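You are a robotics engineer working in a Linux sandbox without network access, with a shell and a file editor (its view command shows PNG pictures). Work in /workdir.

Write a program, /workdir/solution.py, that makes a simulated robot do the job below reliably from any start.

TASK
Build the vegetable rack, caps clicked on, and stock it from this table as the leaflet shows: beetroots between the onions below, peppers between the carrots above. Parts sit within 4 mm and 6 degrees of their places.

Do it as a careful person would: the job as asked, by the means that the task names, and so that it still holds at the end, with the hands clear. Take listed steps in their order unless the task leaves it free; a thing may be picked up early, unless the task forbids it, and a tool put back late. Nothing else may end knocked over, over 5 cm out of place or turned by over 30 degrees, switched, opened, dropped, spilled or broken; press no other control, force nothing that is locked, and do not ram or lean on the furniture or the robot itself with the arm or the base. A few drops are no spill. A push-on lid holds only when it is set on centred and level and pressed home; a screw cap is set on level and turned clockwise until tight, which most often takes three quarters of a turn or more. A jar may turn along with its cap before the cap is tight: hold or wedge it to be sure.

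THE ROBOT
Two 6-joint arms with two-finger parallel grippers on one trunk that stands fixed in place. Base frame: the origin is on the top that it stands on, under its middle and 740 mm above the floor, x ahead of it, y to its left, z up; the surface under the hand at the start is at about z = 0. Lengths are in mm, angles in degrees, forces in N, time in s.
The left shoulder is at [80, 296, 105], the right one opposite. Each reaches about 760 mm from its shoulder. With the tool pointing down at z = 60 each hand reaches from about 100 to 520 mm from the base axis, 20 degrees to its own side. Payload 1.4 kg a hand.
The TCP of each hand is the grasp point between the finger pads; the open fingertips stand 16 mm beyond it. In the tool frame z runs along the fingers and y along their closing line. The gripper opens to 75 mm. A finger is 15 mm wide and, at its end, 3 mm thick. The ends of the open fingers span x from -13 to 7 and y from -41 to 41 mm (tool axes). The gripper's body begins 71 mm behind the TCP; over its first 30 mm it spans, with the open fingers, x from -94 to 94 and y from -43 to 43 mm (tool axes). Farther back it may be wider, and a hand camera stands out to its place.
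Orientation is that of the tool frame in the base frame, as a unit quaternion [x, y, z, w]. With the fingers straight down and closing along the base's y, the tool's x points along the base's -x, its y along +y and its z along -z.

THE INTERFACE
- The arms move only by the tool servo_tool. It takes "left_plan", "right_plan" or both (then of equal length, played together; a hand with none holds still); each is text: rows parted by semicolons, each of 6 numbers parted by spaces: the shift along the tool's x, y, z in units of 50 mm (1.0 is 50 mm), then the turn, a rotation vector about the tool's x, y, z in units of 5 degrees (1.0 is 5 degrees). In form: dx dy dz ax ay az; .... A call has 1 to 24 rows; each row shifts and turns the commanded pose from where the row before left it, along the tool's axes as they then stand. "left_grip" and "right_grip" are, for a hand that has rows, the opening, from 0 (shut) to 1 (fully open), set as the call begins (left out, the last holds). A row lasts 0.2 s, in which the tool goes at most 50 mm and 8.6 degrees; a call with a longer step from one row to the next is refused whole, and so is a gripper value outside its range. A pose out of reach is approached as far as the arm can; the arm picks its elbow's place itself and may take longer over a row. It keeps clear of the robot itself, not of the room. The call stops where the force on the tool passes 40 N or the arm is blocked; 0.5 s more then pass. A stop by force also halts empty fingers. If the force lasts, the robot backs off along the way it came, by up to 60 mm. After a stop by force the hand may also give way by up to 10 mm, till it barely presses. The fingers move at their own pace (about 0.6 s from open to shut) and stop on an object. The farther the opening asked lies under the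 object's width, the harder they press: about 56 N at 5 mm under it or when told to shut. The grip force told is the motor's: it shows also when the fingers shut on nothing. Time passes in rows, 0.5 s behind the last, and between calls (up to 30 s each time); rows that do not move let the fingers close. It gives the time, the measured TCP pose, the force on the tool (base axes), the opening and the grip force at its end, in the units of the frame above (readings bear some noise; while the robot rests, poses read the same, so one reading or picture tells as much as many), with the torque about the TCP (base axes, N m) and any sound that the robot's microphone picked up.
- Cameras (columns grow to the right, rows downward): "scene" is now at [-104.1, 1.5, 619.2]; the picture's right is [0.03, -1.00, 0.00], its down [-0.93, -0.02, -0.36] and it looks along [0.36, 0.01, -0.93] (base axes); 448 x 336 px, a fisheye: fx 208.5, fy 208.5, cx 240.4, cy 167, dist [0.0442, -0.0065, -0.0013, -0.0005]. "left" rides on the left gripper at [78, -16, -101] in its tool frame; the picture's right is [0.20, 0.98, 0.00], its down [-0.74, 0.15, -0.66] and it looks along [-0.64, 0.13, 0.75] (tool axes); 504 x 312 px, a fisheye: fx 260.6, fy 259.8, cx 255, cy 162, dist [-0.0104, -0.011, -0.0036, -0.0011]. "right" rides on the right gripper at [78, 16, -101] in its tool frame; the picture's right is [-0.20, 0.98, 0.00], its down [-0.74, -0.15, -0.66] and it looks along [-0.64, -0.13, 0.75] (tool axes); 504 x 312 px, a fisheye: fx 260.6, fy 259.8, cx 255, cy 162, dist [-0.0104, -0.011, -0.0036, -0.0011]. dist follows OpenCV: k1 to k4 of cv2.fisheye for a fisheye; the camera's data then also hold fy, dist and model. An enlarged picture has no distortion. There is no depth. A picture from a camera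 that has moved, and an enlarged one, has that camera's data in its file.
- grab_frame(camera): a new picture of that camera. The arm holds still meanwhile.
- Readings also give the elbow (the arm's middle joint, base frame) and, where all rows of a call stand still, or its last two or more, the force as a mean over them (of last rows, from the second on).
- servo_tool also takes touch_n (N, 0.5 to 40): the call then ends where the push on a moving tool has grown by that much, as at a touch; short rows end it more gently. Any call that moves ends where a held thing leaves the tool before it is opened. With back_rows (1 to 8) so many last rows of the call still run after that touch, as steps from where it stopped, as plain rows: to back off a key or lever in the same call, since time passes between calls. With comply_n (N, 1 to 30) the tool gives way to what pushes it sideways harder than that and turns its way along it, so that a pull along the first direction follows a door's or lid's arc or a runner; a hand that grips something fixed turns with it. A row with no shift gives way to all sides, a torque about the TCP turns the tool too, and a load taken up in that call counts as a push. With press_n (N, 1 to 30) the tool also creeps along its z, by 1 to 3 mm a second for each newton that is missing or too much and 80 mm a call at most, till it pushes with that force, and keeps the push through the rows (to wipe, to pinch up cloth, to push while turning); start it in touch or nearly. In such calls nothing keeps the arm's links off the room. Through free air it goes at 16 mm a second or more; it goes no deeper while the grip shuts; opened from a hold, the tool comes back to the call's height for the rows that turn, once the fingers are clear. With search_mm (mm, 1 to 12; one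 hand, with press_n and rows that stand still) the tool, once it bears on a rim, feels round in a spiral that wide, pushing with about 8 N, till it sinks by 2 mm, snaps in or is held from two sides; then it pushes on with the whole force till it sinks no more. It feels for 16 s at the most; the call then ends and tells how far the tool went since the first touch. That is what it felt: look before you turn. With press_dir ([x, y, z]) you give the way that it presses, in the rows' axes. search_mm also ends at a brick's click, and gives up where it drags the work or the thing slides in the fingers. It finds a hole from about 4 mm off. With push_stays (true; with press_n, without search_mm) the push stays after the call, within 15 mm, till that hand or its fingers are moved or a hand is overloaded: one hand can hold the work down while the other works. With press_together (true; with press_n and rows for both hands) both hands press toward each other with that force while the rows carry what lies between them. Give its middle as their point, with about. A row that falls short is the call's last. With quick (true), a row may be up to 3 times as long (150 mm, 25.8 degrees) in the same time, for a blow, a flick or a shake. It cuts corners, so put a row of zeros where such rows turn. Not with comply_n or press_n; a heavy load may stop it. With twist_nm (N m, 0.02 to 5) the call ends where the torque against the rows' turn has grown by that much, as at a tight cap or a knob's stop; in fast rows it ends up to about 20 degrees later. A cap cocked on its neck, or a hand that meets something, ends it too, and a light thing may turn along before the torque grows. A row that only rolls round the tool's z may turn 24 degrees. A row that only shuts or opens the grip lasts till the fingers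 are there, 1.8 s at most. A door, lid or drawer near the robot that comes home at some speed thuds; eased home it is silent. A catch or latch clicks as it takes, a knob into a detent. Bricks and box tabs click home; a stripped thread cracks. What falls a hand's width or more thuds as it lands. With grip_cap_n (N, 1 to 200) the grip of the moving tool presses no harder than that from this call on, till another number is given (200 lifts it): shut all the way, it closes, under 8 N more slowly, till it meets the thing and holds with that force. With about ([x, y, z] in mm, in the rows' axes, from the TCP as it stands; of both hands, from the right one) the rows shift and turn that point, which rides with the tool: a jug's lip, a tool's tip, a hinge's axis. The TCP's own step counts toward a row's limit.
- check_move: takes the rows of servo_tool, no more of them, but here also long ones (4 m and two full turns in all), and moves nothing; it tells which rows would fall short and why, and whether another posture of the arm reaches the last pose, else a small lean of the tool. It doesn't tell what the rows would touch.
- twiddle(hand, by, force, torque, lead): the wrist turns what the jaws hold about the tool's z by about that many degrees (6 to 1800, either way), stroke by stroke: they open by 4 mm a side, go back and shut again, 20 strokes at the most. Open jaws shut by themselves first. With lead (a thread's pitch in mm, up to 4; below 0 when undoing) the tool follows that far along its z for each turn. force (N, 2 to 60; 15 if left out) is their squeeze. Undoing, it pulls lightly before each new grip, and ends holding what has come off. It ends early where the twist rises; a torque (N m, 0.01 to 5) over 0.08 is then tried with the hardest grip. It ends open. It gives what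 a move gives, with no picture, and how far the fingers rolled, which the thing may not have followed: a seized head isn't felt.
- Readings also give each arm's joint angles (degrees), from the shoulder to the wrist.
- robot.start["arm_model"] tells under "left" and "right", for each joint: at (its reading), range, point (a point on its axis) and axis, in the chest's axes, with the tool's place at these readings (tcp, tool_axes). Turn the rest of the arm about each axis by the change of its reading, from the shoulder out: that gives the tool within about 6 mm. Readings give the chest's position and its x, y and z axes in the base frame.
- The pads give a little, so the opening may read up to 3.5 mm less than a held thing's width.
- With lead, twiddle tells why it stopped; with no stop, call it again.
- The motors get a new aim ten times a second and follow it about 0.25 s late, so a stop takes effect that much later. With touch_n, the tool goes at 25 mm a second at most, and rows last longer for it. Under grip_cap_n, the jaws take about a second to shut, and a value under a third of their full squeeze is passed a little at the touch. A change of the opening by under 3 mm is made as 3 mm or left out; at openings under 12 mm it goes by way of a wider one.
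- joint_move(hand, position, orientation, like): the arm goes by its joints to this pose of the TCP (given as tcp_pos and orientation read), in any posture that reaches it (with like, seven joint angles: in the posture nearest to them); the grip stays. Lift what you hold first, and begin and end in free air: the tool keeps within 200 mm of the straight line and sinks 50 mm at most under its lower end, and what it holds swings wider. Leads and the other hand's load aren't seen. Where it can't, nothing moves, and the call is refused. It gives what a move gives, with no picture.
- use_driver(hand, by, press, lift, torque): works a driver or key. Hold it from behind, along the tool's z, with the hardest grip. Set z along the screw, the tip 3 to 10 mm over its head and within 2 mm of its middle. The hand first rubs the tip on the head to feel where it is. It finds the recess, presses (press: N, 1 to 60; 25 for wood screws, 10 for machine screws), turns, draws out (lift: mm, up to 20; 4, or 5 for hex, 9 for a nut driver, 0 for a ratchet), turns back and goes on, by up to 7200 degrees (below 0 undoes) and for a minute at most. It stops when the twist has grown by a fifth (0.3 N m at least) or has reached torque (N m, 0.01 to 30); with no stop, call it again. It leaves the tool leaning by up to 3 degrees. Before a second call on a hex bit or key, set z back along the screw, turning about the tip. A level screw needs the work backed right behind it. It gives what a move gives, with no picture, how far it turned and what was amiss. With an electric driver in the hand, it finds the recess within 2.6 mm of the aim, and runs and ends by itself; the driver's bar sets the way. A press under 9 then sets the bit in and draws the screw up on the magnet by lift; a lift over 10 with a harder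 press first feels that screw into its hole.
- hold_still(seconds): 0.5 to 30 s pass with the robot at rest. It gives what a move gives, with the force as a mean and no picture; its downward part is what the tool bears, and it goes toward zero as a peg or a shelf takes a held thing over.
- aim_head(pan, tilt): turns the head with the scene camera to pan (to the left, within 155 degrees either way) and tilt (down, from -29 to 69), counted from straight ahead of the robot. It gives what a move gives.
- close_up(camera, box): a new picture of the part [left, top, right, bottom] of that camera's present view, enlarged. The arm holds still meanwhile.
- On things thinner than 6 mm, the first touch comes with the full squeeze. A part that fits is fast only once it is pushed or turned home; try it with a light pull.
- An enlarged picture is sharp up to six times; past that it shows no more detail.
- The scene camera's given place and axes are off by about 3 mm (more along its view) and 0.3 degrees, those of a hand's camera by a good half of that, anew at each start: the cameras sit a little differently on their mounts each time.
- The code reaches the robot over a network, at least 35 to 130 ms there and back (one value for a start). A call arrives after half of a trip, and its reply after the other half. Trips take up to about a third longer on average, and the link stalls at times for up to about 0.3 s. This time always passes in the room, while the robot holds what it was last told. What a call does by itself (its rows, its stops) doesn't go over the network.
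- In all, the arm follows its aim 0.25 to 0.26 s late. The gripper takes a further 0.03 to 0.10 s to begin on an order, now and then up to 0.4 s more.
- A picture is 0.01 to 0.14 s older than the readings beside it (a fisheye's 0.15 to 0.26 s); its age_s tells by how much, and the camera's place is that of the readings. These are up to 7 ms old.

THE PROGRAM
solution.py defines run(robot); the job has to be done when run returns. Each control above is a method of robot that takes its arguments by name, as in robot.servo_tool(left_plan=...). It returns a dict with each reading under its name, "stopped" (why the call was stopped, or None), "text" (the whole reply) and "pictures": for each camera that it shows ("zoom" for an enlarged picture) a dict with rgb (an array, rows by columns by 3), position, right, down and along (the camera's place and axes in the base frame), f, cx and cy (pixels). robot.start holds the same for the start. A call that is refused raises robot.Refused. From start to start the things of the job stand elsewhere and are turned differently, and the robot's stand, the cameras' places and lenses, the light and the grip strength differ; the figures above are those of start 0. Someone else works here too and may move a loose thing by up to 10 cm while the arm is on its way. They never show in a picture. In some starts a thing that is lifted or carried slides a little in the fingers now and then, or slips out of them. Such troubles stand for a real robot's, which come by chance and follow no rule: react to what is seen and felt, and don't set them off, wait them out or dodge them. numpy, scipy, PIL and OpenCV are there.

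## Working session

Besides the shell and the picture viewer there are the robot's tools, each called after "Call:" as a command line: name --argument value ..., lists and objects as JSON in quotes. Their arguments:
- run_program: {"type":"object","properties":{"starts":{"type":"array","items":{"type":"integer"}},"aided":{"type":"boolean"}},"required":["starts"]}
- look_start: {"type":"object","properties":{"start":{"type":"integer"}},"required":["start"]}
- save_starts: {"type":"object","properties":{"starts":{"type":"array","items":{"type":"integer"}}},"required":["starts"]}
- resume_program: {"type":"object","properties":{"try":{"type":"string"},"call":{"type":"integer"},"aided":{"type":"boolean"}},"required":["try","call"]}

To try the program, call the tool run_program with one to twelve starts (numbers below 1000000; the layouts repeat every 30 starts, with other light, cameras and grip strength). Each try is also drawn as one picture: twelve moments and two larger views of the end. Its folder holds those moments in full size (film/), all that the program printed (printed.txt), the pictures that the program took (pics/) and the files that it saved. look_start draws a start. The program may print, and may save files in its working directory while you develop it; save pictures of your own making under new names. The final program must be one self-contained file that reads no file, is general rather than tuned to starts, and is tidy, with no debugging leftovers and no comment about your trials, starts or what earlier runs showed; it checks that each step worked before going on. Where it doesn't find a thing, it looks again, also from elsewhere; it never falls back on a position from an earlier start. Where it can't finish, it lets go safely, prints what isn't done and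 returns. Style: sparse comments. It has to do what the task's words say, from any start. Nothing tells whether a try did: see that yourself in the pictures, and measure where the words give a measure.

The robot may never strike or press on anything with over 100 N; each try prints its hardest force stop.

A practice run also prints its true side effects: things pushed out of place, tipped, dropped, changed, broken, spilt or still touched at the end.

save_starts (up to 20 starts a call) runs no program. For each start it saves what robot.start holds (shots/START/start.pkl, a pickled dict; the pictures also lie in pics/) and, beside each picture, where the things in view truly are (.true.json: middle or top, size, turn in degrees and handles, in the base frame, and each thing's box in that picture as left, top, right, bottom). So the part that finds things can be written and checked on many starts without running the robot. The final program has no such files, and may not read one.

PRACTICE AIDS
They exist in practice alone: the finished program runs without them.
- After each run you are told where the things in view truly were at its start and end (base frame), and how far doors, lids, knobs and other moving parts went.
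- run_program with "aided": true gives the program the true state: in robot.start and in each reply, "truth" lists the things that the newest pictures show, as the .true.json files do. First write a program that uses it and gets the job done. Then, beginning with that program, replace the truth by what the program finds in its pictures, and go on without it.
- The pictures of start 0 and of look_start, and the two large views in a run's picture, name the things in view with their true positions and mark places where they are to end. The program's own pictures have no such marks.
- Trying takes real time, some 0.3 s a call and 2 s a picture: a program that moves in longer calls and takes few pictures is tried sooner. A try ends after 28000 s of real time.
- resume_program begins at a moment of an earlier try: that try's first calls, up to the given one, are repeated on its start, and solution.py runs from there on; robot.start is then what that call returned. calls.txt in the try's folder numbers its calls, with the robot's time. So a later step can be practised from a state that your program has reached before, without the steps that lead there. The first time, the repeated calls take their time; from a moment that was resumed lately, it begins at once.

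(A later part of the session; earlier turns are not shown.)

```bash
cd /workdir; cat src/p6_job.py; cat dev/harness.py dev/full.py
```

```text
# --------------------------------------------------------------------- job

# Parts that are fitted: how far above its seat each engages, and the depths that it is lowered by.
FITS = {
    "post": (RIM - SEAT, (8, 16, 28, 42)),
    "yellow": (POST_LENGTH - SHOULDER, (10, 20, 32)),
    "cap": (POST_LENGTH - SHOULDER - RIM + RING_FOOT - CAP_GAP, (9,)),
}
LATE = ("cap", "carrot", "pepper")
SHORTFALLS = (0, 12, 20, 28, 38)  # A carrot may be laid this far short of its place and pushed the rest.
EASY, SETBACKS, STEPS = 9.0, 20, 150


class Transfer:
    """A way for an arm to carry a thing to a slot."""

    def __init__(self, thing, slot, arm=None, pick=None, place=None):
        self.thing, self.slot, self.arm, self.pick, self.place = thing, slot, arm, pick, place
        self.cost, self.grip = np.inf if place is None else place.cost, None


def cheapest(options):
    return min(options, key=lambda option: option.cost)


class Job:
    def __init__(self, robot):
        self.robot = robot
        self.arms = [Arm(robot, "left"), Arm(robot, "right")]
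        self.table = Table(robot, self.arms)
        self.rng = np.random.default_rng(0)
        self.plan = None
        self.hunted = self.cleared = False
        self.unchecked, self.flips = None, (0, 180)

    # Getting about

    def unfold(self):
        for arm in self.arms:
            tool = shift(*arm.pose[:3, 3] + (0, 0, 140)) @ facing(0, 50)
            arm.slide(tool, 30)
            arm.anchor()
            arm.swing(PARK)
        self.robot.aim_head(**HEAD)

    def travel(self, arm, angles, opening=None):
        self.park(self.arms[arm is self.arms[0]])
        if arm.adrift:
            arm.anchor()
        for waypoint in Router(arm, self.table.space(arm), max(arm.opening, opening or 0), self.rng).route(angles):
            arm.refuge = arm.angles
            arm.swing(waypoint, 32 if arm.held else 45, opening=opening)
        arm.refuge = None

    def park(self, arm):
        if np.abs(arm.angles - PARK).max() > 6:
            self.travel(arm, PARK)

    def recover(self):
        """Backs out of whatever the hands were at, and surveys the table."""
        for arm in self.arms:
            if arm.held and not fits_between(arm.held.kind, arm.opening):
                self.table.forget(arm.held)
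                arm.held = None
            if not arm.held and arm.reply[arm.name + "_grasp_force"] > 5:
                arm.fingers(arm.opening + 12)
            refuge, arm.refuge = arm.refuge, None
            if refuge is not None:
                arm.sore.append(arm.angles)
                arm.swing(refuge, 14)
            if arm.adrift:
                arm.anchor()
        for arm in self.arms:
            self.park(arm)
        self.table.survey()
        self.hunted, self.unchecked = False, None

    # Looking with the hands

    def sight(self, arm, basket):
        """Looks at a basket from the head and from the hand, to learn where the arm truly is."""
        watched = self.table.watch(basket)
        shot, shape, matched = self.table.view_of(arm.look(), basket), SHAPES[basket.kind], 0
        if shot.seen_share(shape, basket.pose) > 0.2 and watched is not False:
            cover = carried(shot.doubt, shot.pose, basket.pose)
            shot.doubt = np.zeros((6, 6))
            start, _, _ = shot.locate(shape, basket.pose, cover)
            pose, cover, matched = shot.fit(shape, start, np.diag([30, 30, 30, 9, 9, 9.0]) ** 2, reaches=(3, 2, 2))
        if matched > 0.5:
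            camera = basket.pose @ inv(pose) @ shot.pose
            arm.learn(arm.raw, camera, carried(cover + np.diag([0.3, 0.3, 0.1, 0.03, 0.03, 0.1]) ** 2, pose, camera))
        elif watched is False:
            raise Setback(f"the {basket.kind} basket is not where it was")

    def viewpoints(self, arm, target, count):
        """Joint angles from which the hand's camera looks toward a point, with room to spare."""
        bearing, pitch, lean, reach, down = self.rng.uniform(
            (-60, 25, -25, 190, -12), (60, 100, 25, 300, 12), (count, 5)).T
        radial = target - arm.foot[:3, 3]
        cameras = facing(np.degrees(np.arctan2(radial[1], radial[0])) + bearing, pitch, lean) @ arm.mount
        cameras[:, :3, 3] = target - reach[:, None] * (cameras @ turn("x", down))[:, :3, 2]
        angles = arm.angles_for(cameras @ inv(arm.mount))
        angles = angles[(arm.leeway(angles) > 8) & (angles[:, 2] > 30) & (np.abs(angles[:, 4] - 90) < 45)]
        if len(angles):
            margin = 60 if not arm.views else 35 if len(arm.views) < 3 else 20
            angles = angles[clearance(arm, self.table.space(arm), angles, WIDEST) > margin]
        return angles

    def calibrate(self, arm):
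        baskets = [self.table.yellow, self.table.green]
        while len(arm.views) < 6 and arm.outings < 12:
            arm.outings += 1
            options = []
            for basket in baskets:
                for angles in self.viewpoints(arm, basket.place + (0, 0, 30), 400)[:40]:
                    rates, noise = arm.camera_slopes(arm.raw_for(angles))
                    gain = np.linalg.slogdet(noise + np.diag([1, 1, 1, 0.2, 0.2, 0.2]) ** 2
                                             + rates @ arm.error_cover @ rates.T)[1]
                    way = norm(angles - arm.angles)
                    options.append((gain - way / 150 - 3 * (way < 20), angles, basket))
            if options:
                _, angles, basket = max(options, key=lambda option: option[0])
                self.travel(arm, angles)
                self.sight(arm, basket)

    @property
    def ready_arms(self):
        return [arm for arm in self.arms if len(arm.views) >= 3]

    def hunt(self):
        """Looks for missing things with the hands' cameras, first where the head can't see."""
        table, self.hunted = self.table, True
        points = grid(np.arange(100, 600, 40), np.arange(-800, table.holder.place[1] + 100, 40), [16])
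        space = table.space(self.arms[0])
        points = points[space.gaps(points[:, None], [0]).min(1) > 0]
        worth = np.array([1 + 20 * table.hidden(Thing("cap", shift(*point[:2]))) for point in points], float)
        for _ in range(10):
            if not any(map(table.missing, RESTS)):
                return
            options = []
            for arm, target in itertools.product(self.ready_arms, self.rng.choice(points, 8, p=worth / worth.sum())):
                for angles in self.viewpoints(arm, target, 100)[:3]:
                    arm.lens.pose = arm.camera_at(arm.raw_for(angles), arm.errors)
                    seen = arm.lens.shows(arm.lens.pixels(points), 25) & (norm(points - arm.lens.eye, axis=1) < 400)
                    seen[seen] = space.sight_gap(arm.lens.eye, points[seen]) > 0
                    options.append((worth[seen].sum(), arm, angles, seen))
            if options:
                _, arm, angles, seen = max(options, key=lambda option: option[0])
                self.travel(arm, angles, WIDEST)
                table.admit(table.spot(arm.look(), table.area))
                worth[seen] *= 0.1

    # Choosing

    def goals(self, slot, space):
        """The poses that a thing may be given at a slot, and what speaks against each."""
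        if slot.kind == "yellow":
            return slot.pose @ turn("z", np.array([0, 180])), 0
        poses, costs, load = slot.pose[None], 0, LOADS[slot.kind]
        if slot.kind == "carrot" and slot.base:
            placed = [thing for thing in self.table.things if thing.kind == "carrot" and thing.base]
            flip, short = grid([180 * (thing.local[2, 2] < 0) for thing in placed[:1]] or self.flips, SHORTFALLS).T
            inward = shift(y=-np.sign(slot.local[1, 3]) * short)
            poses, costs = slot.pose @ inward @ turn("x", flip), 5 * (short > 0) + short / 20
        if slot.kind in VEGETABLES:
            costs = np.where(space.gaps(apply(poses, load[:, :3]), load[:, 3]).min(1) > -6, costs, np.inf)
        return poses, costs

    def transfers(self, thing, slots, start=None):
        """For each slot, the best way to carry a thing there from where it is or from start."""
        options = [[Transfer(thing, slot)] for slot in slots]
        for arm in self.ready_arms:
            space = self.table.space(arm, thing)
            starts = picks(arm, space, start or thing)
            costs = np.array([[pick.cost] for pick in starts])
            for slot, ways in zip(slots, options):
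                goals, extras = self.goals(slot, space)
                ends = places(arm, space, thing.kind, goals, HANDLING[thing.kind].grips, costs + extras)
                ways += [Transfer(thing, slot, arm, pick, place) for pick, place in zip(starts, ends)]
        return [cheapest(ways) for ways in options]

    def pairings(self, slots):
        """The best way to share out the loose things among slots, as one transfer for each."""
        ways = [self.transfers(thing, slots) for thing in self.table.loose(slots[0].kind)]
        costs = np.reshape([min(way.cost, 25) for row in ways for way in row], (-1, len(slots)))
        return [ways[row][column] for row, column in zip(*linear_sum_assignment(costs))]

    def detour(self, thing, slot):
        """The best transfer of a thing to a free spot from which it can go on to the slot."""
        spots = self.table.free_spots(thing)
        ways = sorted(self.transfers(thing, [spots[k] for k in self.rng.permutation(len(spots))[:40]]),
                      key=lambda way: way.cost)
        with self.table.imagined(slot.kind):
            for way in ways:
                if np.isfinite(way.cost):
                    way.cost += self.transfers(thing, [slot], way.slot)[0].cost
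        return cheapest(ways + [Transfer(thing, None)])

    def clearing(self):
        """A transfer that saves a thing from being walled in by the rack, or turns it round, if one is needed."""
        for kind in LATE:
            options = []
            with self.table.imagined(kind):
                for flip in self.flips[:2 if kind == "carrot" else 1]:
                    either, self.flips = self.flips, (flip,)
                    ways, self.flips = self.pairings(self.table.open_slots(kind)), either
                    options.append((sum(min(way.cost, 25) for way in ways), flip, ways))
            _, flip, ways = min(options)
            if kind == "carrot":
                self.flips = (flip,)
            for direct in ways:
                way = self.detour(direct.thing, direct.slot) if direct.cost > EASY else direct
                if way.cost < direct.cost - 1:
                    return way
        self.cleared = True
        return None

    def choose(self, slots):
        """The next transfer. Where parts get in each other's way, the hardest of the slots goes first."""
        kind = slots[0].kind
        things = self.table.loose(kind)
        if not things:
            raise Setback(f"a {kind} is not to be found")
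        ways = self.pairings(slots) if kind in LATE else [
            cheapest(ways) for ways in zip(*(self.transfers(thing, slots) for thing in things))]
        way = max(ways, key=lambda way: way.cost)
        if kind in LATE and (kind != "carrot" or way.cost > 2 * EASY):
            way = cheapest(ways)
        if way.cost > 2 * EASY:
            way = cheapest([way] + [self.detour(thing, way.slot) for thing in things[:2]])
        if not np.isfinite(way.cost):
            raise Setback(f"no way to move a {kind}")
        return way

    # Taking

    def recheck(self, arm, thing):
        """Finds a thing again with the hand that hovers over it."""
        shot = arm.look(thing.points if thing.kind == "cap" else None, 80)
        self.table.notice(shot, thing.place)
        if not self.table.track(shot, thing) and not self.table.watch(thing):
            self.table.forget(thing)
            self.table.phantoms.append(thing.pose)
            raise Setback(f"the {thing.kind} is not where it was")

    def take(self, plan):
        arm, thing, pick, handling = plan.arm, plan.thing, plan.pick, HANDLING[plan.thing.kind]
        grip, planned = inv(pick.tool) @ pick.pose, thing.pose
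        self.travel(arm, arm.angles_for(pick.hover), handling.wide)
        self.recheck(arm, thing)
        if norm(step_between(planned, thing.pose)) > 12:
            return
        pose = thing.pose @ inv(planned) @ pick.pose
        tool = pose @ inv(grip)
        arm.refuge = arm.angles
        arm.slide(stepped(tool, 0.35 * step_between(pick.tool, pick.hover)))
        arm.slide(tool, 8)
        arm.settle(tool, within=1.5)
        arm.fingers(0, grip_cap_n=handling.squeeze)
        if not fits_between(thing.kind, arm.opening):
            raise Setback(f"the fingers missed the {thing.kind}")
        thing.rest_on(None)
        arm.held, arm.grip, self.plan = thing, inv(arm.pose) @ pose, plan
        arm.grip[1, 3] = grip[1, 3]
        plan.grip, tool = arm.grip, arm.pose
        raised = shift(z=handling.lift) @ tool
        arm.refuge = arm.angles_for(raised)
        arm.slide(raised, 12)
        if (raised - arm.pose)[2, 3] > 7 + 2 * WEIGHTS[thing.kind]:
            arm.slide(tool, 8)
            self.let_go(arm, pick)
            raise Setback(f"something came along with the {thing.kind}")

    # Placing

    def gauge(self, arm, basket):
        """Finds where the held thing is, from the hand and the head; returns the doubt in that."""
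        thing, tool, shot = arm.held, arm.pose, arm.look()
        thing.pose = tool @ self.plan.grip
        cover = carried(spread(tool, (3.5, 0.7, 3.5, 1, 2.5, 1)), tool, thing.pose)
        cover = inv(inv(cover) + np.diag([0, 0, 1 / 2.5, 0, 0, 0]) ** 2)
        view, pose = self.table.view_of(shot, thing), thing.pose
        view.doubt = np.diag([0.5, 0.5, 0.5, 0.08, 0.08, 0.08]) ** 2
        seen, left, matched = view.locate(SHAPES[thing.kind], pose, cover)
        if matched > 0.6:
            pose, cover = seen, left
        view, doubt = self.table.view_of(shot, basket), carried(shot.doubt, shot.pose, basket.pose)
        view.doubt = np.zeros((6, 6))
        seen, left, matched = view.locate(SHAPES[basket.kind], basket.pose, doubt)
        if matched > 0.5:
            pose, doubt = basket.pose @ inv(seen) @ pose, left
        thing.pose = pose
        cover = cover + carried(doubt, basket.pose, pose) + np.diag([0.4, 0.4, 0.4, 0.1, 0.1, 0.1]) ** 2
        self.table.track(self.table.look(np.vstack([thing.points, thing.points - (0, 0, 20)])), thing, cover)
        arm.grip = inv(arm.pose) @ thing.pose
        return cover

    def set_down(self, arm, basket, goal):
        self.gauge(arm, basket)
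        if arm.held.kind in BALLS:
            goal = shift(*goal[:3, 3] - (arm.pose @ arm.grip)[:3, 3]) @ arm.pose @ arm.grip
        tool = goal @ inv(arm.grip)
        arm.slide(shift(z=9) @ tool, 10)
        arm.settle(shift(z=9) @ tool)
        arm.slide(shift(z=-1) @ tool, 4)

    def seat(self, arm, basket, local):
        """Lowers the held part into or onto its seat, trying a little to each side if it meets the rim."""
< truncated lines 311-367 >
...ck=False):
        """Where the held thing can go with the grip that it has: to its slot, another one, or back."""
        arm, thing, pick = self.plan.arm, self.plan.thing, self.plan.pick
        space, grips = self.table.space(arm), (inv(pick.pose) @ pick.tool)[None]
        slots = self.table.open_slots(thing.kind) if self.plan.slot.base else [self.plan.slot]
        slots = [] if back else sorted(slots, key=lambda slot: slot is not self.plan.slot)
        for slot in slots + [Thing(thing.kind, pick.pose)] + self.table.free_spots(thing):
            goals, extras = self.goals(slot, space)
            place = places(arm, space, thing.kind, goals, grips, extras)[0]
            if np.isfinite(place.cost):
                return slot, place
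        raise Setback(f"no place for the {thing.kind}")

    def deliver(self, slot, place):
        arm, thing, basket = self.plan.arm, self.plan.thing, slot.base
        local = inv(slot.pose) @ place.pose
        self.travel(arm, arm.angles_for(shift(z=HANDLING[thing.kind].drop) @ place.tool))
        if basket:
            self.sight(arm, basket)
        arm.refuge = arm.angles
        slot.tries += 1
        if thing.kind in FITS and basket:
            self.seat(arm, basket, slot.local @ local)
        else:
            self.set_down(arm, basket or self.table.green, slot.pose @ local)
        self.let_go(arm, place)
        thing.rest_on(slot if basket else None)
        self.unchecked = thing.kind
        for other in self.table.things:
            if other.base and other.kind != thing.kind:
                other.base.mends = max(other.base.mends, 2)
        if thing.kind in FITS and basket:
            thing.local = np.eye(4)
            self.inspect(arm, thing)
        elif thing.kind in RESTS:
            self.table.lay(thing)
            self.recheck(arm, thing)

    def inspect(self, arm, part):
        cover = np.diag([1.5, 1.5, 1.5, 1, 1, 1]) ** 2
        seen = self.table.track(self.table.look(part.points), part, cover)
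        if seen is False and not self.table.track(arm.look(), part, cover) or misfit(part, part.base) > 1.2:
            self.table.forget(part)
            raise Setback(f"the {part.kind} doesn't sit right")
        if part.kind != "yellow":
            part.local = np.eye(4)

    def mend(self, thing):
        """Brings a vegetable closer to its place, by a push or by setting it down anew."""
        thing.base.mends += 1
        if thing.kind == "carrot" and abs(thing.local[1, 3]) > 2.5 > abs(thing.local[2, 3]) / 1.5 and self.nudge(thing):
            return
        way = self.transfers(thing, [thing.base])[0]
        if way.cost < 2 * EASY:
            self.take(way)

    def nudge(self, carrot):
        """Pushes a carrot sideways to its place; tells whether there was a way."""
        handling, slot = HANDLING["nudge"], carrot.base
        goal = slot.pose @ turn("x", 180 * (carrot.local[2, 2] < 0))
        way = unit(goal[:3, 3] - carrot.place)
        options = [Transfer(carrot, slot)]
        for arm in self.ready_arms:
            space = self.table.space(arm, carrot)
            costs = np.where((goal @ handling.grips)[:, :3, 0] @ way > 0.5, handling.costs, np.inf)[:, None]
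            starts = visits(arm, space, "nudge", (shift(*-7 * way) @ carrot.pose)[None], handling.grips, 68, 60, costs)
            ends = places(arm, space, "nudge", goal[None], handling.grips, [[start.cost] for start in starts])
            options += [Transfer(carrot, slot, arm, *pair) for pair in zip(starts, ends)]
        plan = cheapest(options)
        if not np.isfinite(plan.cost):
            return False
        arm = plan.arm
        self.travel(arm, arm.angles_for(shift(z=60) @ plan.pick.tool), 68)
        self.sight(arm, slot.base)
        arm.refuge = arm.angles
        arm.settle(plan.pick.tool)
        arm.slide(plan.place.tool, 2)
        arm.settle(plan.place.tool, within=1.5, tries=2)
        arm.slide(shift(*-8 * way + (0, 0, 4)) @ plan.place.tool, 4)
        arm.swing(arm.refuge, 12)
        arm.refuge, carrot.pose, self.unchecked = None, goal, "carrot"
        return True

    # The whole job

    def advance(self):
        """Takes the next step; tells whether the job is done."""
        table = self.table
        kind = next((slot.kind for slot in table.open_slots()), None)
        for arm in self.arms:
            self.calibrate(arm)
        if any(arm.held for arm in self.arms):
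            self.deliver(*self.destination())
        elif self.unchecked not in (None, kind):
            self.recover()
        elif not self.hunted and any(map(table.missing, RESTS)):
            self.hunt()
        elif not self.unchecked and table.astray():
            self.mend(table.astray()[0])
        elif kind:
            self.take(kind == "post" and not self.cleared and self.clearing() or self.choose(table.open_slots(kind)))
        else:
            return True
        return False

    def work(self, unsure=True):
        """Tells whether the job got done."""
        setbacks = 0
        for _ in range(STEPS):
            try:
                if unsure:
                    self.recover()
                unsure = False
                if self.advance():
                    return True
            except (Setback, self.robot.Refused) as setback:
                print("Looking again:", setback)
                unsure, setbacks = True, setbacks + 1
                if setbacks == SETBACKS:
                    break
        return False

    def give_up(self):
        """Sets down what a hand still holds, clears the hands and tells what is left to do."""
        for _ in range(3):
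            with contextlib.suppress(Setback, self.robot.Refused):
                self.recover()
                if not any(arm.held for arm in self.arms):
                    break
                self.deliver(*self.destination(back=True))
        left = [slot.kind for slot in self.table.open_slots()]
        print("Not done:", ", ".join(f"{left.count(kind)} x {kind}" for kind in dict.fromkeys(left)) or "last check")


def run(robot):
    job = Job(robot)
    job.unfold()
    if not job.work():
        job.give_up()


# ---- development harness
import pickle, time, traceback, os
np.set_printoptions(precision=1, suppress=True, linewidth=170)
LOG = []
NAMES = {'green': 'green basket', 'yellow': 'yellow basket', 'post': 'rack post', 'onion': 'red onion', 'beetroot': 'beetroot',
         'pepper': 'green pepper', 'carrot': 'carrot', 'cap': 'post cap'}
class Spy:
    def __init__(s, r):
        s._r = r; s.Refused = r.Refused; s.start = dict(r.start); s.n = s.calls = 0; s.truth = {}; s.clock = 0
    def __getattr__(s, name):
        f = getattr(s._r, name)
        def g(**kw):
            r = f(**kw); s.n += 1; s.calls += 1; s.clock = r.get('clock', s.clock)
            LOG.append((s.n, name, kw, {k: v for k, v in r.items() if k not in ('pictures', 'truth')}, [a.aim for a in JOB[0].arms] if JOB else None))
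            if r.get('truth'):
                s.truth = r['truth']
                for t in (s.truth['things'] if isinstance(s.truth, dict) else s.truth):
                    if 'basket' in t['name']: BASKETS[t['name'].split()[0]] = t
            t = r.get('text', '')
            for line in t.split('\n'):
                if any(w in line.lower() for w in ('sound', 'click', 'thud', 'heard')): say('TEXT', line[:200])
            if r.get('stopped'): say('STOPPED', r['stopped'])
            return r
        return g
JOB = []; SPY = []; BASKETS = {}
OUT = open('log.txt', 'w')
def say(*a):
    builtins.print('[%d %.0fs]' % (SPY[0].n, SPY[0].clock), *a, flush=True, file=OUT)
    if a[0].startswith(('SETBACK', 'END', 'STOPPED')): builtins.print('[%d %.0fs]' % (SPY[0].n, SPY[0].clock), *[str(x)[:90] for x in a], flush=True)
def short(T): return '(%.1f %.1f %.1f h%.1f t%.1f)' % (*T[:3, 3], heading(T), tilt(T))
_fit = Shot.fit
KIND = {id(v): k for k, v in SHAPES.items()}
def fit(self, shape, pose, cover, start=None, reaches=(6, 4, 3, 2, 2)):
    r = _fit(self, shape, pose, cover, start, reaches); k = KIND[id(shape)]
    say('   fit', k, 'cam%d' % self.size[0], 'm%.2f' % r[2], short(r[0]), 'moved', step_between(pose, r[0]), 'sd', np.sqrt(np.diag(r[1])))
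    im = cv2.resize(self.rgb[:, :, ::-1].astype(np.uint8), None, fx=1.5, fy=1.5, interpolation=cv2.INTER_CUBIC)
    hid = cv2.resize(self.hidden, im.shape[1::-1], interpolation=cv2.INTER_NEAREST)
    cv2.drawContours(im, cv2.findContours(hid, cv2.RETR_LIST, cv2.CHAIN_APPROX_SIMPLE)[0], -1, (255, 0, 255), 1)
    for u in self.outline(shape, r[0])[1]: cv2.circle(im, tuple(np.round(((u + .5) * 1.5 - .5) * 16).astype(int)), 14, (255, 255, 0), -1, cv2.LINE_AA, 4)
    cv2.imwrite('f%03d_%s.jpg' % (SPY[0].n, k), im)
    return r
Shot.fit = fit
_learn = Arm.learn
def learn(self, raw, camera, cover):
    b = step_between(self.camera_at(raw, self.errors), camera); t0 = self.pose; _learn(self, raw, camera, cover)
    say('   learn', self.name, len(self.views), 'miss', b, 'tcp moved', step_between(t0, self.pose)[:3], 'left', step_between(self.camera_at(raw, self.errors), camera))
Arm.learn = learn
def harness(main):
    def run(robot):
        spy = Spy(robot); SPY.append(spy); t0 = time.time()
        try: main(spy)
        except Exception: say(traceback.format_exc()); print(traceback.format_exc()[-300:])
        say('END real %.0fs' % (time.time() - t0))
        pickle.dump(LOG, open('log.pkl', 'wb'))
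        if JOB: pickle.dump([(a.errors, a.error_cover, a.views) for a in JOB[0].arms], open('cal.pkl', 'wb'))
    return run
_init = Job.__init__
def init(self, robot): _init(self, robot); JOB.append(self)
Job.__init__ = init
def show_table(t):
    for x in t.things + ([t.tray] if t.tray else []): say('  ', x.kind, short(x.pose), '%.2f' % x.score, *(['placed', x.local[:3, 3], 'misfit %.2f' % misfit(x, x.base), 'TRUE', truelocal(x)] if x.base else []))
    say('   room', [s[0][:3, 3] for s in t.room[2:5]], 'missing', {k: t.missing(k) for k in COUNTS if t.missing(k)})
def wrap(cls, name, after=None, before=None):
    f = getattr(cls, name)
    def g(self, *a, **k):
        if before: before(self, *a, **k)
        r = f(self, *a, **k)
        if after: after(self, r, *a, **k)
        return r
    setattr(cls, name, g)
def pitch(T): return np.degrees(np.arcsin(-T[2, 2]))
def joints(a): return np.round(np.nan_to_num(a)).astype(int)
wrap(Arm, 'slide', lambda s, r, pose, *a, **k: say('   slide z%.0f err' % pose[2, 3], step_between(pose, s.pose), 'F', s.force, 'open', s.opening, *(['part', step_between(pose @ s.grip, s.pose @ s.grip)[:3]] if s.held else [])))
wrap(Arm, 'settle', lambda s, r, pose, *a, **k: say('   settle err', step_between(pose, s.pose), 'F', s.force, *(['part', step_between(pose @ s.grip, s.pose @ s.grip)[:3]] if s.held else [])))
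wrap(Arm, 'lean', lambda s, r, pose, f, *a: say('   lean', f, 'err', step_between(pose, s.pose), 'F', s.force, 'clicks', s.clicks))
wrap(Arm, 'fingers', lambda s, r, o, **k: say('   fingers', round(o, 1), '->', s.opening, s.reply[s.name + '_grasp_force']))
wrap(Job, 'take', None, lambda s, p: say('TAKE', p.arm.name, p.thing.kind, short(p.thing.pose), '->', short(p.place.pose), 'slot' if p.slot.base else 'SPOT', 'cost %.1f %.1f pitch %.0f %.0f' % (p.pick.cost, p.cost, pitch(p.pick.tool), pitch(p.place.tool)), joints(p.arm.angles_for(p.pick.tool)), joints(p.arm.angles_for(p.place.tool))))
wrap(Job, 'advance', None, lambda s: snapshot(s))
wrap(Job, 'hunt', lambda s, r: show_table(s.table), lambda s: say('HUNT'))
wrap(Job, 'recover', lambda s, r: show_table(s.table), lambda s: (snapshot(s), say('RECOVER')))
def placed(t): say('PLACED', t.kind, short(t.pose), 'local', t.local[:3, 3] if t.base else 'LOOSE', 'misfit %.2f' % (misfit(t, t.base) if t.base else -1), 'TRUE', truelocal(t))
wrap(Job, 'deliver', lambda s, r, *a: placed(s.plan.thing))
wrap(Job, 'mend', None, lambda s, t: say('MEND', t.kind, t.local[:3, 3], 'misfit %.2f' % misfit(t, t.base), t.base.mends, 'TRUE', truelocal(t)))
wrap(Job, 'gauge', lambda s, r, a, b: say('   gauge', short(a.pose @ a.grip), 'grip moved', step_between(a.pose @ s.plan.grip, a.pose @ a.grip), 'TRUE', true(Thing(a.held.kind, a.pose @ a.grip)), true(b)[1:2] if true(b) else None))
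wrap(Job, 'lower', lambda s, r, a, b, g: say('LOWERED', r, step_between(g, a.pose @ a.grip)), lambda s, a, b, g: say('   from', step_between(g, a.pose @ a.grip)))
wrap(Job, 'nudge', lambda s, r, c: say('NUDGED', r, c.local[:3, 3], true(c)), lambda s, c: say('NUDGE', c.local[:3, 3]))
wrap(Job, 'recheck', lambda s, r, a, t: say('   recheck', t.kind, short(t.pose), true(t)))
_route = Router.route
def route(s, goal):
    t = time.time(); r = _route(s, goal); say('   route', s.arm.name, len(r), '%.1fs' % (time.time() - t), 'gaps', s.gaps(np.array([s.arm.angles] + r))); return r
Router.route = route
import builtins, io, zlib, base64
def print(*a, **k):
    if a and a[0] == 'Looking again:': say('SETBACK', *a[1:])
    else: builtins.print(*a, **k)
STATES = {}
class Packer(pickle.Pickler):
    def persistent_id(s, o):
        if o is SPY[0]: return 'robot'
        if isinstance(o, type) and globals().get(o.__name__) is o and o.__module__ == Job.__module__: return o.__name__
        if isinstance(o, np.ndarray) and o.dtype == np.float32 and o.size > 50000: return 'none'
        if isinstance(o, dict) and 'rgb' in o: return 'none'
class Unpacker(pickle.Unpickler):
    def persistent_load(s, i): return SPY[0] if i == 'robot' else None if i == 'none' else globals()[i]
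def snapshot(j):
    b = io.BytesIO(); Packer(b).dump(j); STATES[SPY[0].calls] = zlib.compress(b.getvalue())
    pickle.dump(STATES, open('states.pkl', 'wb')); say('SNAP', SPY[0].calls)
def restore(robot):
    n, S = pickle.loads(base64.b85decode(STATE)); robot.n = robot.calls = n
    j = Unpacker(io.BytesIO(zlib.decompress(S))).load(); JOB.append(j)
    j.table.look()
    return j
CENTRE = {'post': 95, 'cap': 9, 'green': 31, 'yellow': 31}
def true(thing):
    """true minus believed centre, true yaw and tilt"""
    T = SPY[0].truth; T = T['things'] if isinstance(T, dict) and T else T
    c = [t for t in T if t['name'] == NAMES[thing.kind]]
    if c:
        near = apply(thing.pose, [[0, 0, CENTRE.get(thing.kind, 0)]])[0]
        t = min(c, key=lambda t: norm(np.array(t['centre']) - near)); return t['centre'], np.array(t['centre']) - near, t['yaw'], t['tilt']
def truelocal(thing):
    """true offset from the true slot, tilt"""
    r = true(thing)
    if not r or not thing.base or thing.base.base.kind not in BASKETS: return r
    basket = thing.base.base; b = BASKETS[basket.kind]; yaw = heading(basket.pose) + (b['yaw'] - heading(basket.pose) + 90) % 180 - 90
    slot = shift(*b['centre'][:2], b['centre'][2] - 31) @ turn('z', yaw) @ thing.base.local
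    return apply(inv(slot), [r[0]])[0] - (0, 0, CENTRE.get(thing.kind, 0)), r[2], r[3]
SETBACKS=6
_run = run
run = harness(_run)
```

```bash
cd /workdir; sed -n 308,372p src/p6_job.py
```

```text
    def seat(self, arm, basket, local):
        """Lowers the held part into or onto its seat, trying a little to each side if it meets the rim."""
        entry, arm.clicks = FITS[arm.held.kind][0], 0
        for aside in (0, 0, 2.5, -2.5, 4.5, -4.5):
            for _ in range(4):
                cover = self.gauge(arm, basket)
                goal = shift(*aside * np.linalg.eigh(cover[:2, :2])[1][:, 1]) @ basket.pose @ local
                over = shift(z=entry + 5) @ goal
                miss = norm(step_between(over, arm.pose @ arm.grip) * (1, 1, 0.3, 0.7, 0.7, 1))
                arm.settle(over @ inv(arm.grip), arm.grip[:3, 3], 0.7)
                if miss < 2:
                    break
            try:
                if self.lower(arm, basket, goal):
                    return
            except Setback:
                # A part that is well engaged would pull the rack along if it were lifted.
                if arm.clicks or (arm.pose @ arm.grip)[2, 3] < goal[2, 3] + entry - 15:
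                    return
                raise
            arm.swing(arm.refuge, 8)
            self.sight(arm, basket)
        raise Setback(f"the {arm.held.kind} doesn't go home")

    def lower(self, arm, basket, goal):
        """Whether the held part goes down to its seat."""
        kind = arm.held.kind
        entry, depths = FITS[kind]
        for depth in depths:
            arm.slide(shift(z=entry - depth) @ goal @ inv(arm.grip), 3)
            reached = goal[2, 3] + entry - (arm.pose @ arm.grip)[2, 3]
            if reached < 0.55 * depth:
                break
        if reached < min(0.55 * depths[-1], 10):
            return False
        if kind == "yellow":
            self.gauge(arm, basket)
            return apply(arm.pose @ arm.grip, np.c_[LUGS, np.zeros(4)])[:, 2].max() < goal[2, 3] + 15
        return kind == "post" or self.press(arm, goal)

    def press(self, arm, goal):
        """Bears down on the held cap; tells whether it clicked."""
        tool = goal @ inv(arm.grip)
        for force in (6, 12, 16, 20, 25, 30):
            if not arm.clicks:
                arm.lean(tool, force, goal[:3, 3])
        arm.lean(tool, 0, goal[:3, 3])
        return arm.clicks > 0

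    def let_go(self, arm, place):
        thing, handling = arm.held, HANDLING[arm.held.kind]
        thing.pose = arm.pose @ arm.grip
        away = stepped(arm.pose, step_between(place.tool, place.hover))
        arm.held, arm.refuge = None, arm.angles_for(away)
        arm.fingers(arm.opening + handling.loose - handling.width + 1.5)
        arm.slide(away, 12)
        arm.refuge = None

    def destination(self, back=False):
        """Where the held thing can go with the grip that it has: to its slot, another one, or back."""
        arm, thing, pick = self.plan.arm, self.plan.thing, self.plan.pick
        space, grips = self.table.space(arm), (inv(pick.pose) @ pick.tool)[None]
        slots = self.table.open_slots(thing.kind) if self.plan.slot.base else [self.plan.slot]
        slots = [] if back else sorted(slots, key=lambda slot: slot is not self.plan.slot)
```

```bash
cd /workdir; for s in 45; do echo == $s; grep -E 'TAKE|PLACED|MEND|NUDGE|SETB|HUNT' runs/023_start$s/log.txt | cut -c1-230; done
```

```text
== 45
[67 119s] TAKE right onion (169.2 -518.3 29.0 h0.0 t0.0) -> (285.6 -360.6 29.0 h102.1 t0.0) slot cost 1.3 2.4 pitch 72 72 [-86   3 125  64  77 104] [   0  -28  149   42   97 -102]
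[93 177s] PLACED onion (286.1 -359.9 28.9 h-0.0 t0.0) local [ 0.5 -0.7 -0. ] misfit 0.21 TRUE (array([0.4, 0.4, 0. ]), -162.0, 16)
[93 177s] TAKE right onion (356.5 -614.0 29.0 h0.0 t0.0) -> (219.1 -374.8 28.9 h42.1 t0.0) slot cost 0.9 2.8 pitch 75 75 [ -44   21  102   43   87 -103] [ -6 -29 147  51 100 -49]
[115 213s] PLACED onion (223.2 -376.3 29.0 h-0.0 t0.0) local [-2.4 -3.7  0. ] misfit 1.10 TRUE (array([-0.9, -1.9,  0. ]), 168.0, 16)
[115 213s] TAKE right onion (266.8 -602.0 29.0 h0.0 t0.0) -> (255.0 -217.8 28.9 h-77.9 t0.0) slot cost 1.0 1.7 pitch 75 75 [-67  14 111  42  84  64] [ 11 -30 148  47  90  89]
[140 259s] PLACED onion (256.4 -219.1 28.9 h-0.0 t0.0) local [-1.  -1.2  0. ] misfit 0.39 TRUE (array([1.7, 0.7, 0. ]), 119.0, 16)
[140 259s] TAKE right onion (254.9 -683.8 29.0 h0.0 t0.0) -> (188.6 -232.8 28.9 h-17.8 t0.0) slot cost 1.0 3.1 pitch 75 75 [-69  21 101  43  94 100] [  4 -28 147  56  76  23]
[162 298s] PLACED onion (190.7 -232.4 29.0 h0.0 t0.0) local [-0.  -2.3  0. ] misfit 0.57 TRUE (array([-1.2,  0.8,  0. ]), -102.0, 16)
[179 307s] TAKE right beetroot (370.5 -530.3 27.0 h0.0 t0.0) -> (270.4 -289.9 26.9 h-107.8 t0.0) slot cost 0.0 1.7 pitch 90 90 [ -31   24   97   60   91 -101] [-10 -15 138  58  90  98]
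[204 358s] PLACED beetroot (271.6 -290.8 27.0 h0.0 t0.0) local [-1.3 -1.1 -0. ] misfit 0.42 TRUE (array([-0.2, -0.7,  0. ]), -31.0, 0)
[204 358s] TAKE right beetroot (165.2 -602.1 27.0 h0.0 t0.0) -> (203.8 -304.2 27.0 h-47.8 t0.0) slot cost 0.0 2.5 pitch 90 90 [-65  13 110  57  91 -85] [-13 -21 142  60  90  35]
[224 394s] PLACED beetroot (202.7 -303.0 27.0 h0.0 t0.0) local [ 1.5  0.9 -0. ] misfit 0.43 TRUE (array([1.4, 1.5, 0. ]), -123.0, 0)
[242 403s] TAKE right cap (473.8 -369.1 0.0 h0.0 t0.0) -> (160.0 90.0 0.0 h60.0 t0.0) SPOT cost 2.2 9.7 pitch 80 80 [-11  33  84  55  97  38] [77 31 88 52 92 16]
[268 461s] PLACED cap (161.3 91.9 -0.1 h-0.0 t0.1) local LOOSE misfit -1.00 TRUE None
[288 469s] TAKE right carrot (480.6 -258.6 14.0 h-89.3 t90.0) -> (340.0 -630.0 18.0 h90.0 t90.0) SPOT cost 0.1 14.0 pitch 82 82 [  6  33  84  64  83 -87] [-51  35  78  61  95  37]
[311 523s] PLACED carrot (340.0 -634.1 18.0 h89.6 t89.9) local LOOSE misfit -1.00 TRUE ([341.0, -634.0, 18.0], array([ 1. ,  0.1, -0. ]), -90.0, 9)
[331 532s] TAKE right post (328.9 152.4 6.0 h177.3 t0.0) -> (215.1 -431.3 12.0 h-67.8 t0.0) slot cost 0.3 0.5 pitch 55 55 [61 34 61 50 92  3] [-31 -37 127  61 110  31]
[376 609s] PLACED post (215.1 -431.3 11.9 h102.2 t0.0) local [0. 0. 0.] misfit 0.00 TRUE (array([ 0. , -0.6,  0. ]), 142.0, 0)
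[376 609s] TAKE right post (388.8 149.6 6.0 h177.3 t0.0) -> (312.8 -410.1 11.9 h-17.8 t0.0) slot cost 0.7 0.7 pitch 50 50 [54 37 60 44 88 -2] [-27 -29 128  42  84  -8]
[411 667s] PLACED post (312.8 -410.1 11.9 h102.2 t0.0) local [0. 0. 0.] misfit 0.00 TRUE (array([ 1.1, -1.1,  0. ]), -168.0, 0)
[411 667s] TAKE left post (448.7 146.8 6.0 h177.3 t0.0) -> (259.3 -162.8 11.9 h-77.8 t0.0) slot cost 0.3 0.4 pitch 50 50 [ 22   5 105  31  89   0] [65 25 76 39 81 -9]
[446 726s] PLACED post (259.3 -162.8 11.9 h102.2 t0.0) local [0. 0. 0.] misfit 0.00 TRUE (array([1.2, 1.4, 0. ]), -148.0, 0)
[446 726s] TAKE left post (508.7 144.0 6.1 h177.3 t0.0) -> (161.6 -184.0 11.9 h-57.8 t0.0) slot cost 0.1 0.3 pitch 55 55 [19 22 81 43 88 -2] [ 81  30  66  52 103  20]
[486 785s] PLACED post (161.4 -183.9 11.9 h102.2 t0.0) local [0. 0. 0.] misfit 0.00 TRUE (array([-0.2,  0.8,  0. ]), -134.0, 0)
[508 792s] TAKE right yellow (322.4 -9.6 -0.0 h-179.6 t0.1) -> (237.2 -297.0 126.6 h102.2 t0.0) slot cost 2.4 4.0 pitch 55 55 [ 31  36  75  53  58 -53] [-45 -21 110  74  59 -51]
[554 867s] PLACED yellow (237.3 -297.4 126.3 h102.2 t0.4) local [-0.4 -0.  -0.3] misfit 0.12 TRUE (array([0.2, 1. , 0.3]), -77.0, 0)
[565 874s] TAKE right cap (160.8 90.3 0.0 h0.0 t0.0) -> (313.3 -410.3 189.5 h-17.8 t0.4) slot cost 2.7 4.3 pitch 65 65 [ 78  18 108  29  93   7] [-25 -11  95  72  87  -7]
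[609 946s] PLACED cap (313.5 -410.5 189.3 h102.2 t0.4) local [0. 0. 0.] misfit 0.00 TRUE None
[609 946s] TAKE right cap (405.6 -365.1 0.0 h0.0 t0.0) -> (215.8 -431.7 190.0 h-67.8 t0.4) slot cost 5.4 6.6 pitch 50 50 [  1   6 127  25 124  54] [-26 -36 113  71 116  34]
[663 1021s] PLACED cap (215.7 -431.3 190.3 h102.2 t0.2) local [0. 0. 0.] misfit 0.00 TRUE None
[663 1021s] TAKE right cap (399.5 -126.4 0.0 h0.0 t0.0) -> (259.8 -162.9 189.9 h2.2 t0.2) slot cost 5.0 7.2 pitch 55 55 [ 33   8 125  18 108  28] [ 47 -23 106  72 113  39]
[706 1082s] PLACED cap (259.7 -162.7 189.5 h102.2 t0.1) local [0. 0. 0.] misfit 0.00 TRUE None
[706 1082s] TAKE left cap (495.8 -138.4 0.0 h0.0 t0.0) -> (162.0 -183.9 189.7 h-77.8 t0.1) slot cost 4.9 7.9 pitch 50 50 [45 57 52 32 86 -3] [79 25 61 54 90  1]
[717 1107s] SETBACK no free way
[755 1170s] PLACED cap (162.4 -183.9 189.8 h102.0 t0.2) local [0. 0. 0.] misfit 0.00 TRUE (array([  1.2, -98.6,   1.5]), -92.0, 0)
[764 1177s] TAKE left carrot (413.6 -237.2 14.0 h86.6 t90.0) -> (225.9 -299.8 144.2 h170.8 t90.0) slot cost 3.1 12.9 pitch 45 45 [ 49  58  50  35  62 -31] [75 41 52 42 89  1]
[773 1198s] SETBACK no free way
[809 1259s] PLACED carrot (223.8 -299.5 144.4 h88.5 t89.9) local [  0.  -36.1   0.7] misfit 9.03 TRUE (array([  0. , -36.5,  -1.2]), -82.0, 10)
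[809 1259s] TAKE right carrot (338.7 -633.4 18.0 h90.5 t90.0) -> (286.4 -286.8 144.3 h144.1 t89.9) slot cost 1.8 5.1 pitch 73 73 [-57  30  90  52  76  30] [ -1 -26 119  71  85  74]
[851 1331s] PLACED carrot (289.5 -287.8 144.0 h101.1 t89.7) local [ 0.1 -2.5 -2.1] misfit 0.83 TRUE (array([ 0. , -0.8, -1.6]), -78.0, 9)
[863 1340s] MEND carrot [  0.1 -36.2  -1.2] misfit 9.04 0 TRUE (array([ -1. , -36.5,  -1.2]), -82.0, 9)
[863 1340s] NUDGE [  0.1 -36.2  -1.2]
[863 1340s] NUDGED False [  0.1 -36.2  -1.2] ([226.0, -300.0, 145.0], array([0.2, 0.4, 0.8]), -82.0, 9)
[863 1340s] MEND carrot [  0.1 -36.2  -1.2] misfit 9.04 1 TRUE (array([ -1. , -36.5,  -1.2]), -82.0, 9)
[863 1340s] NUDGE [  0.1 -36.2  -1.2]
[863 1340s] NUDGED False [  0.1 -36.2  -1.2] ([226.0, -300.0, 145.0], array([0.2, 0.4, 0.8]), -82.0, 9)
[863 1340s] MEND carrot [  0.1 -36.2  -1.2] misfit 9.04 2 TRUE (array([ -1. , -36.5,  -1.2]), -82.0, 9)
[863 1340s] NUDGE [  0.1 -36.2  -1.2]
[863 1340s] NUDGED False [  0.1 -36.2  -1.2] ([226.0, -300.0, 145.0], array([0.2, 0.4, 0.8]), -82.0, 9)
[863 1340s] MEND carrot [  0.1 -36.2  -1.2] misfit 9.04 3 TRUE (array([ -1. , -36.5,  -1.2]), -82.0, 9)
[863 1340s] NUDGE [  0.1 -36.2  -1.2]
[863 1340s] NUDGED False [  0.1 -36.2  -1.2] ([226.0, -300.0, 145.0], array([0.2, 0.4, 0.8]), -82.0, 9)
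[863 1340s] SETBACK no way to move a pepper
[873 1340s] SETBACK no way to move a pepper
[883 1340s] SETBACK no way to move a pepper
[894 1340s] SETBACK no way to move a pepper
```

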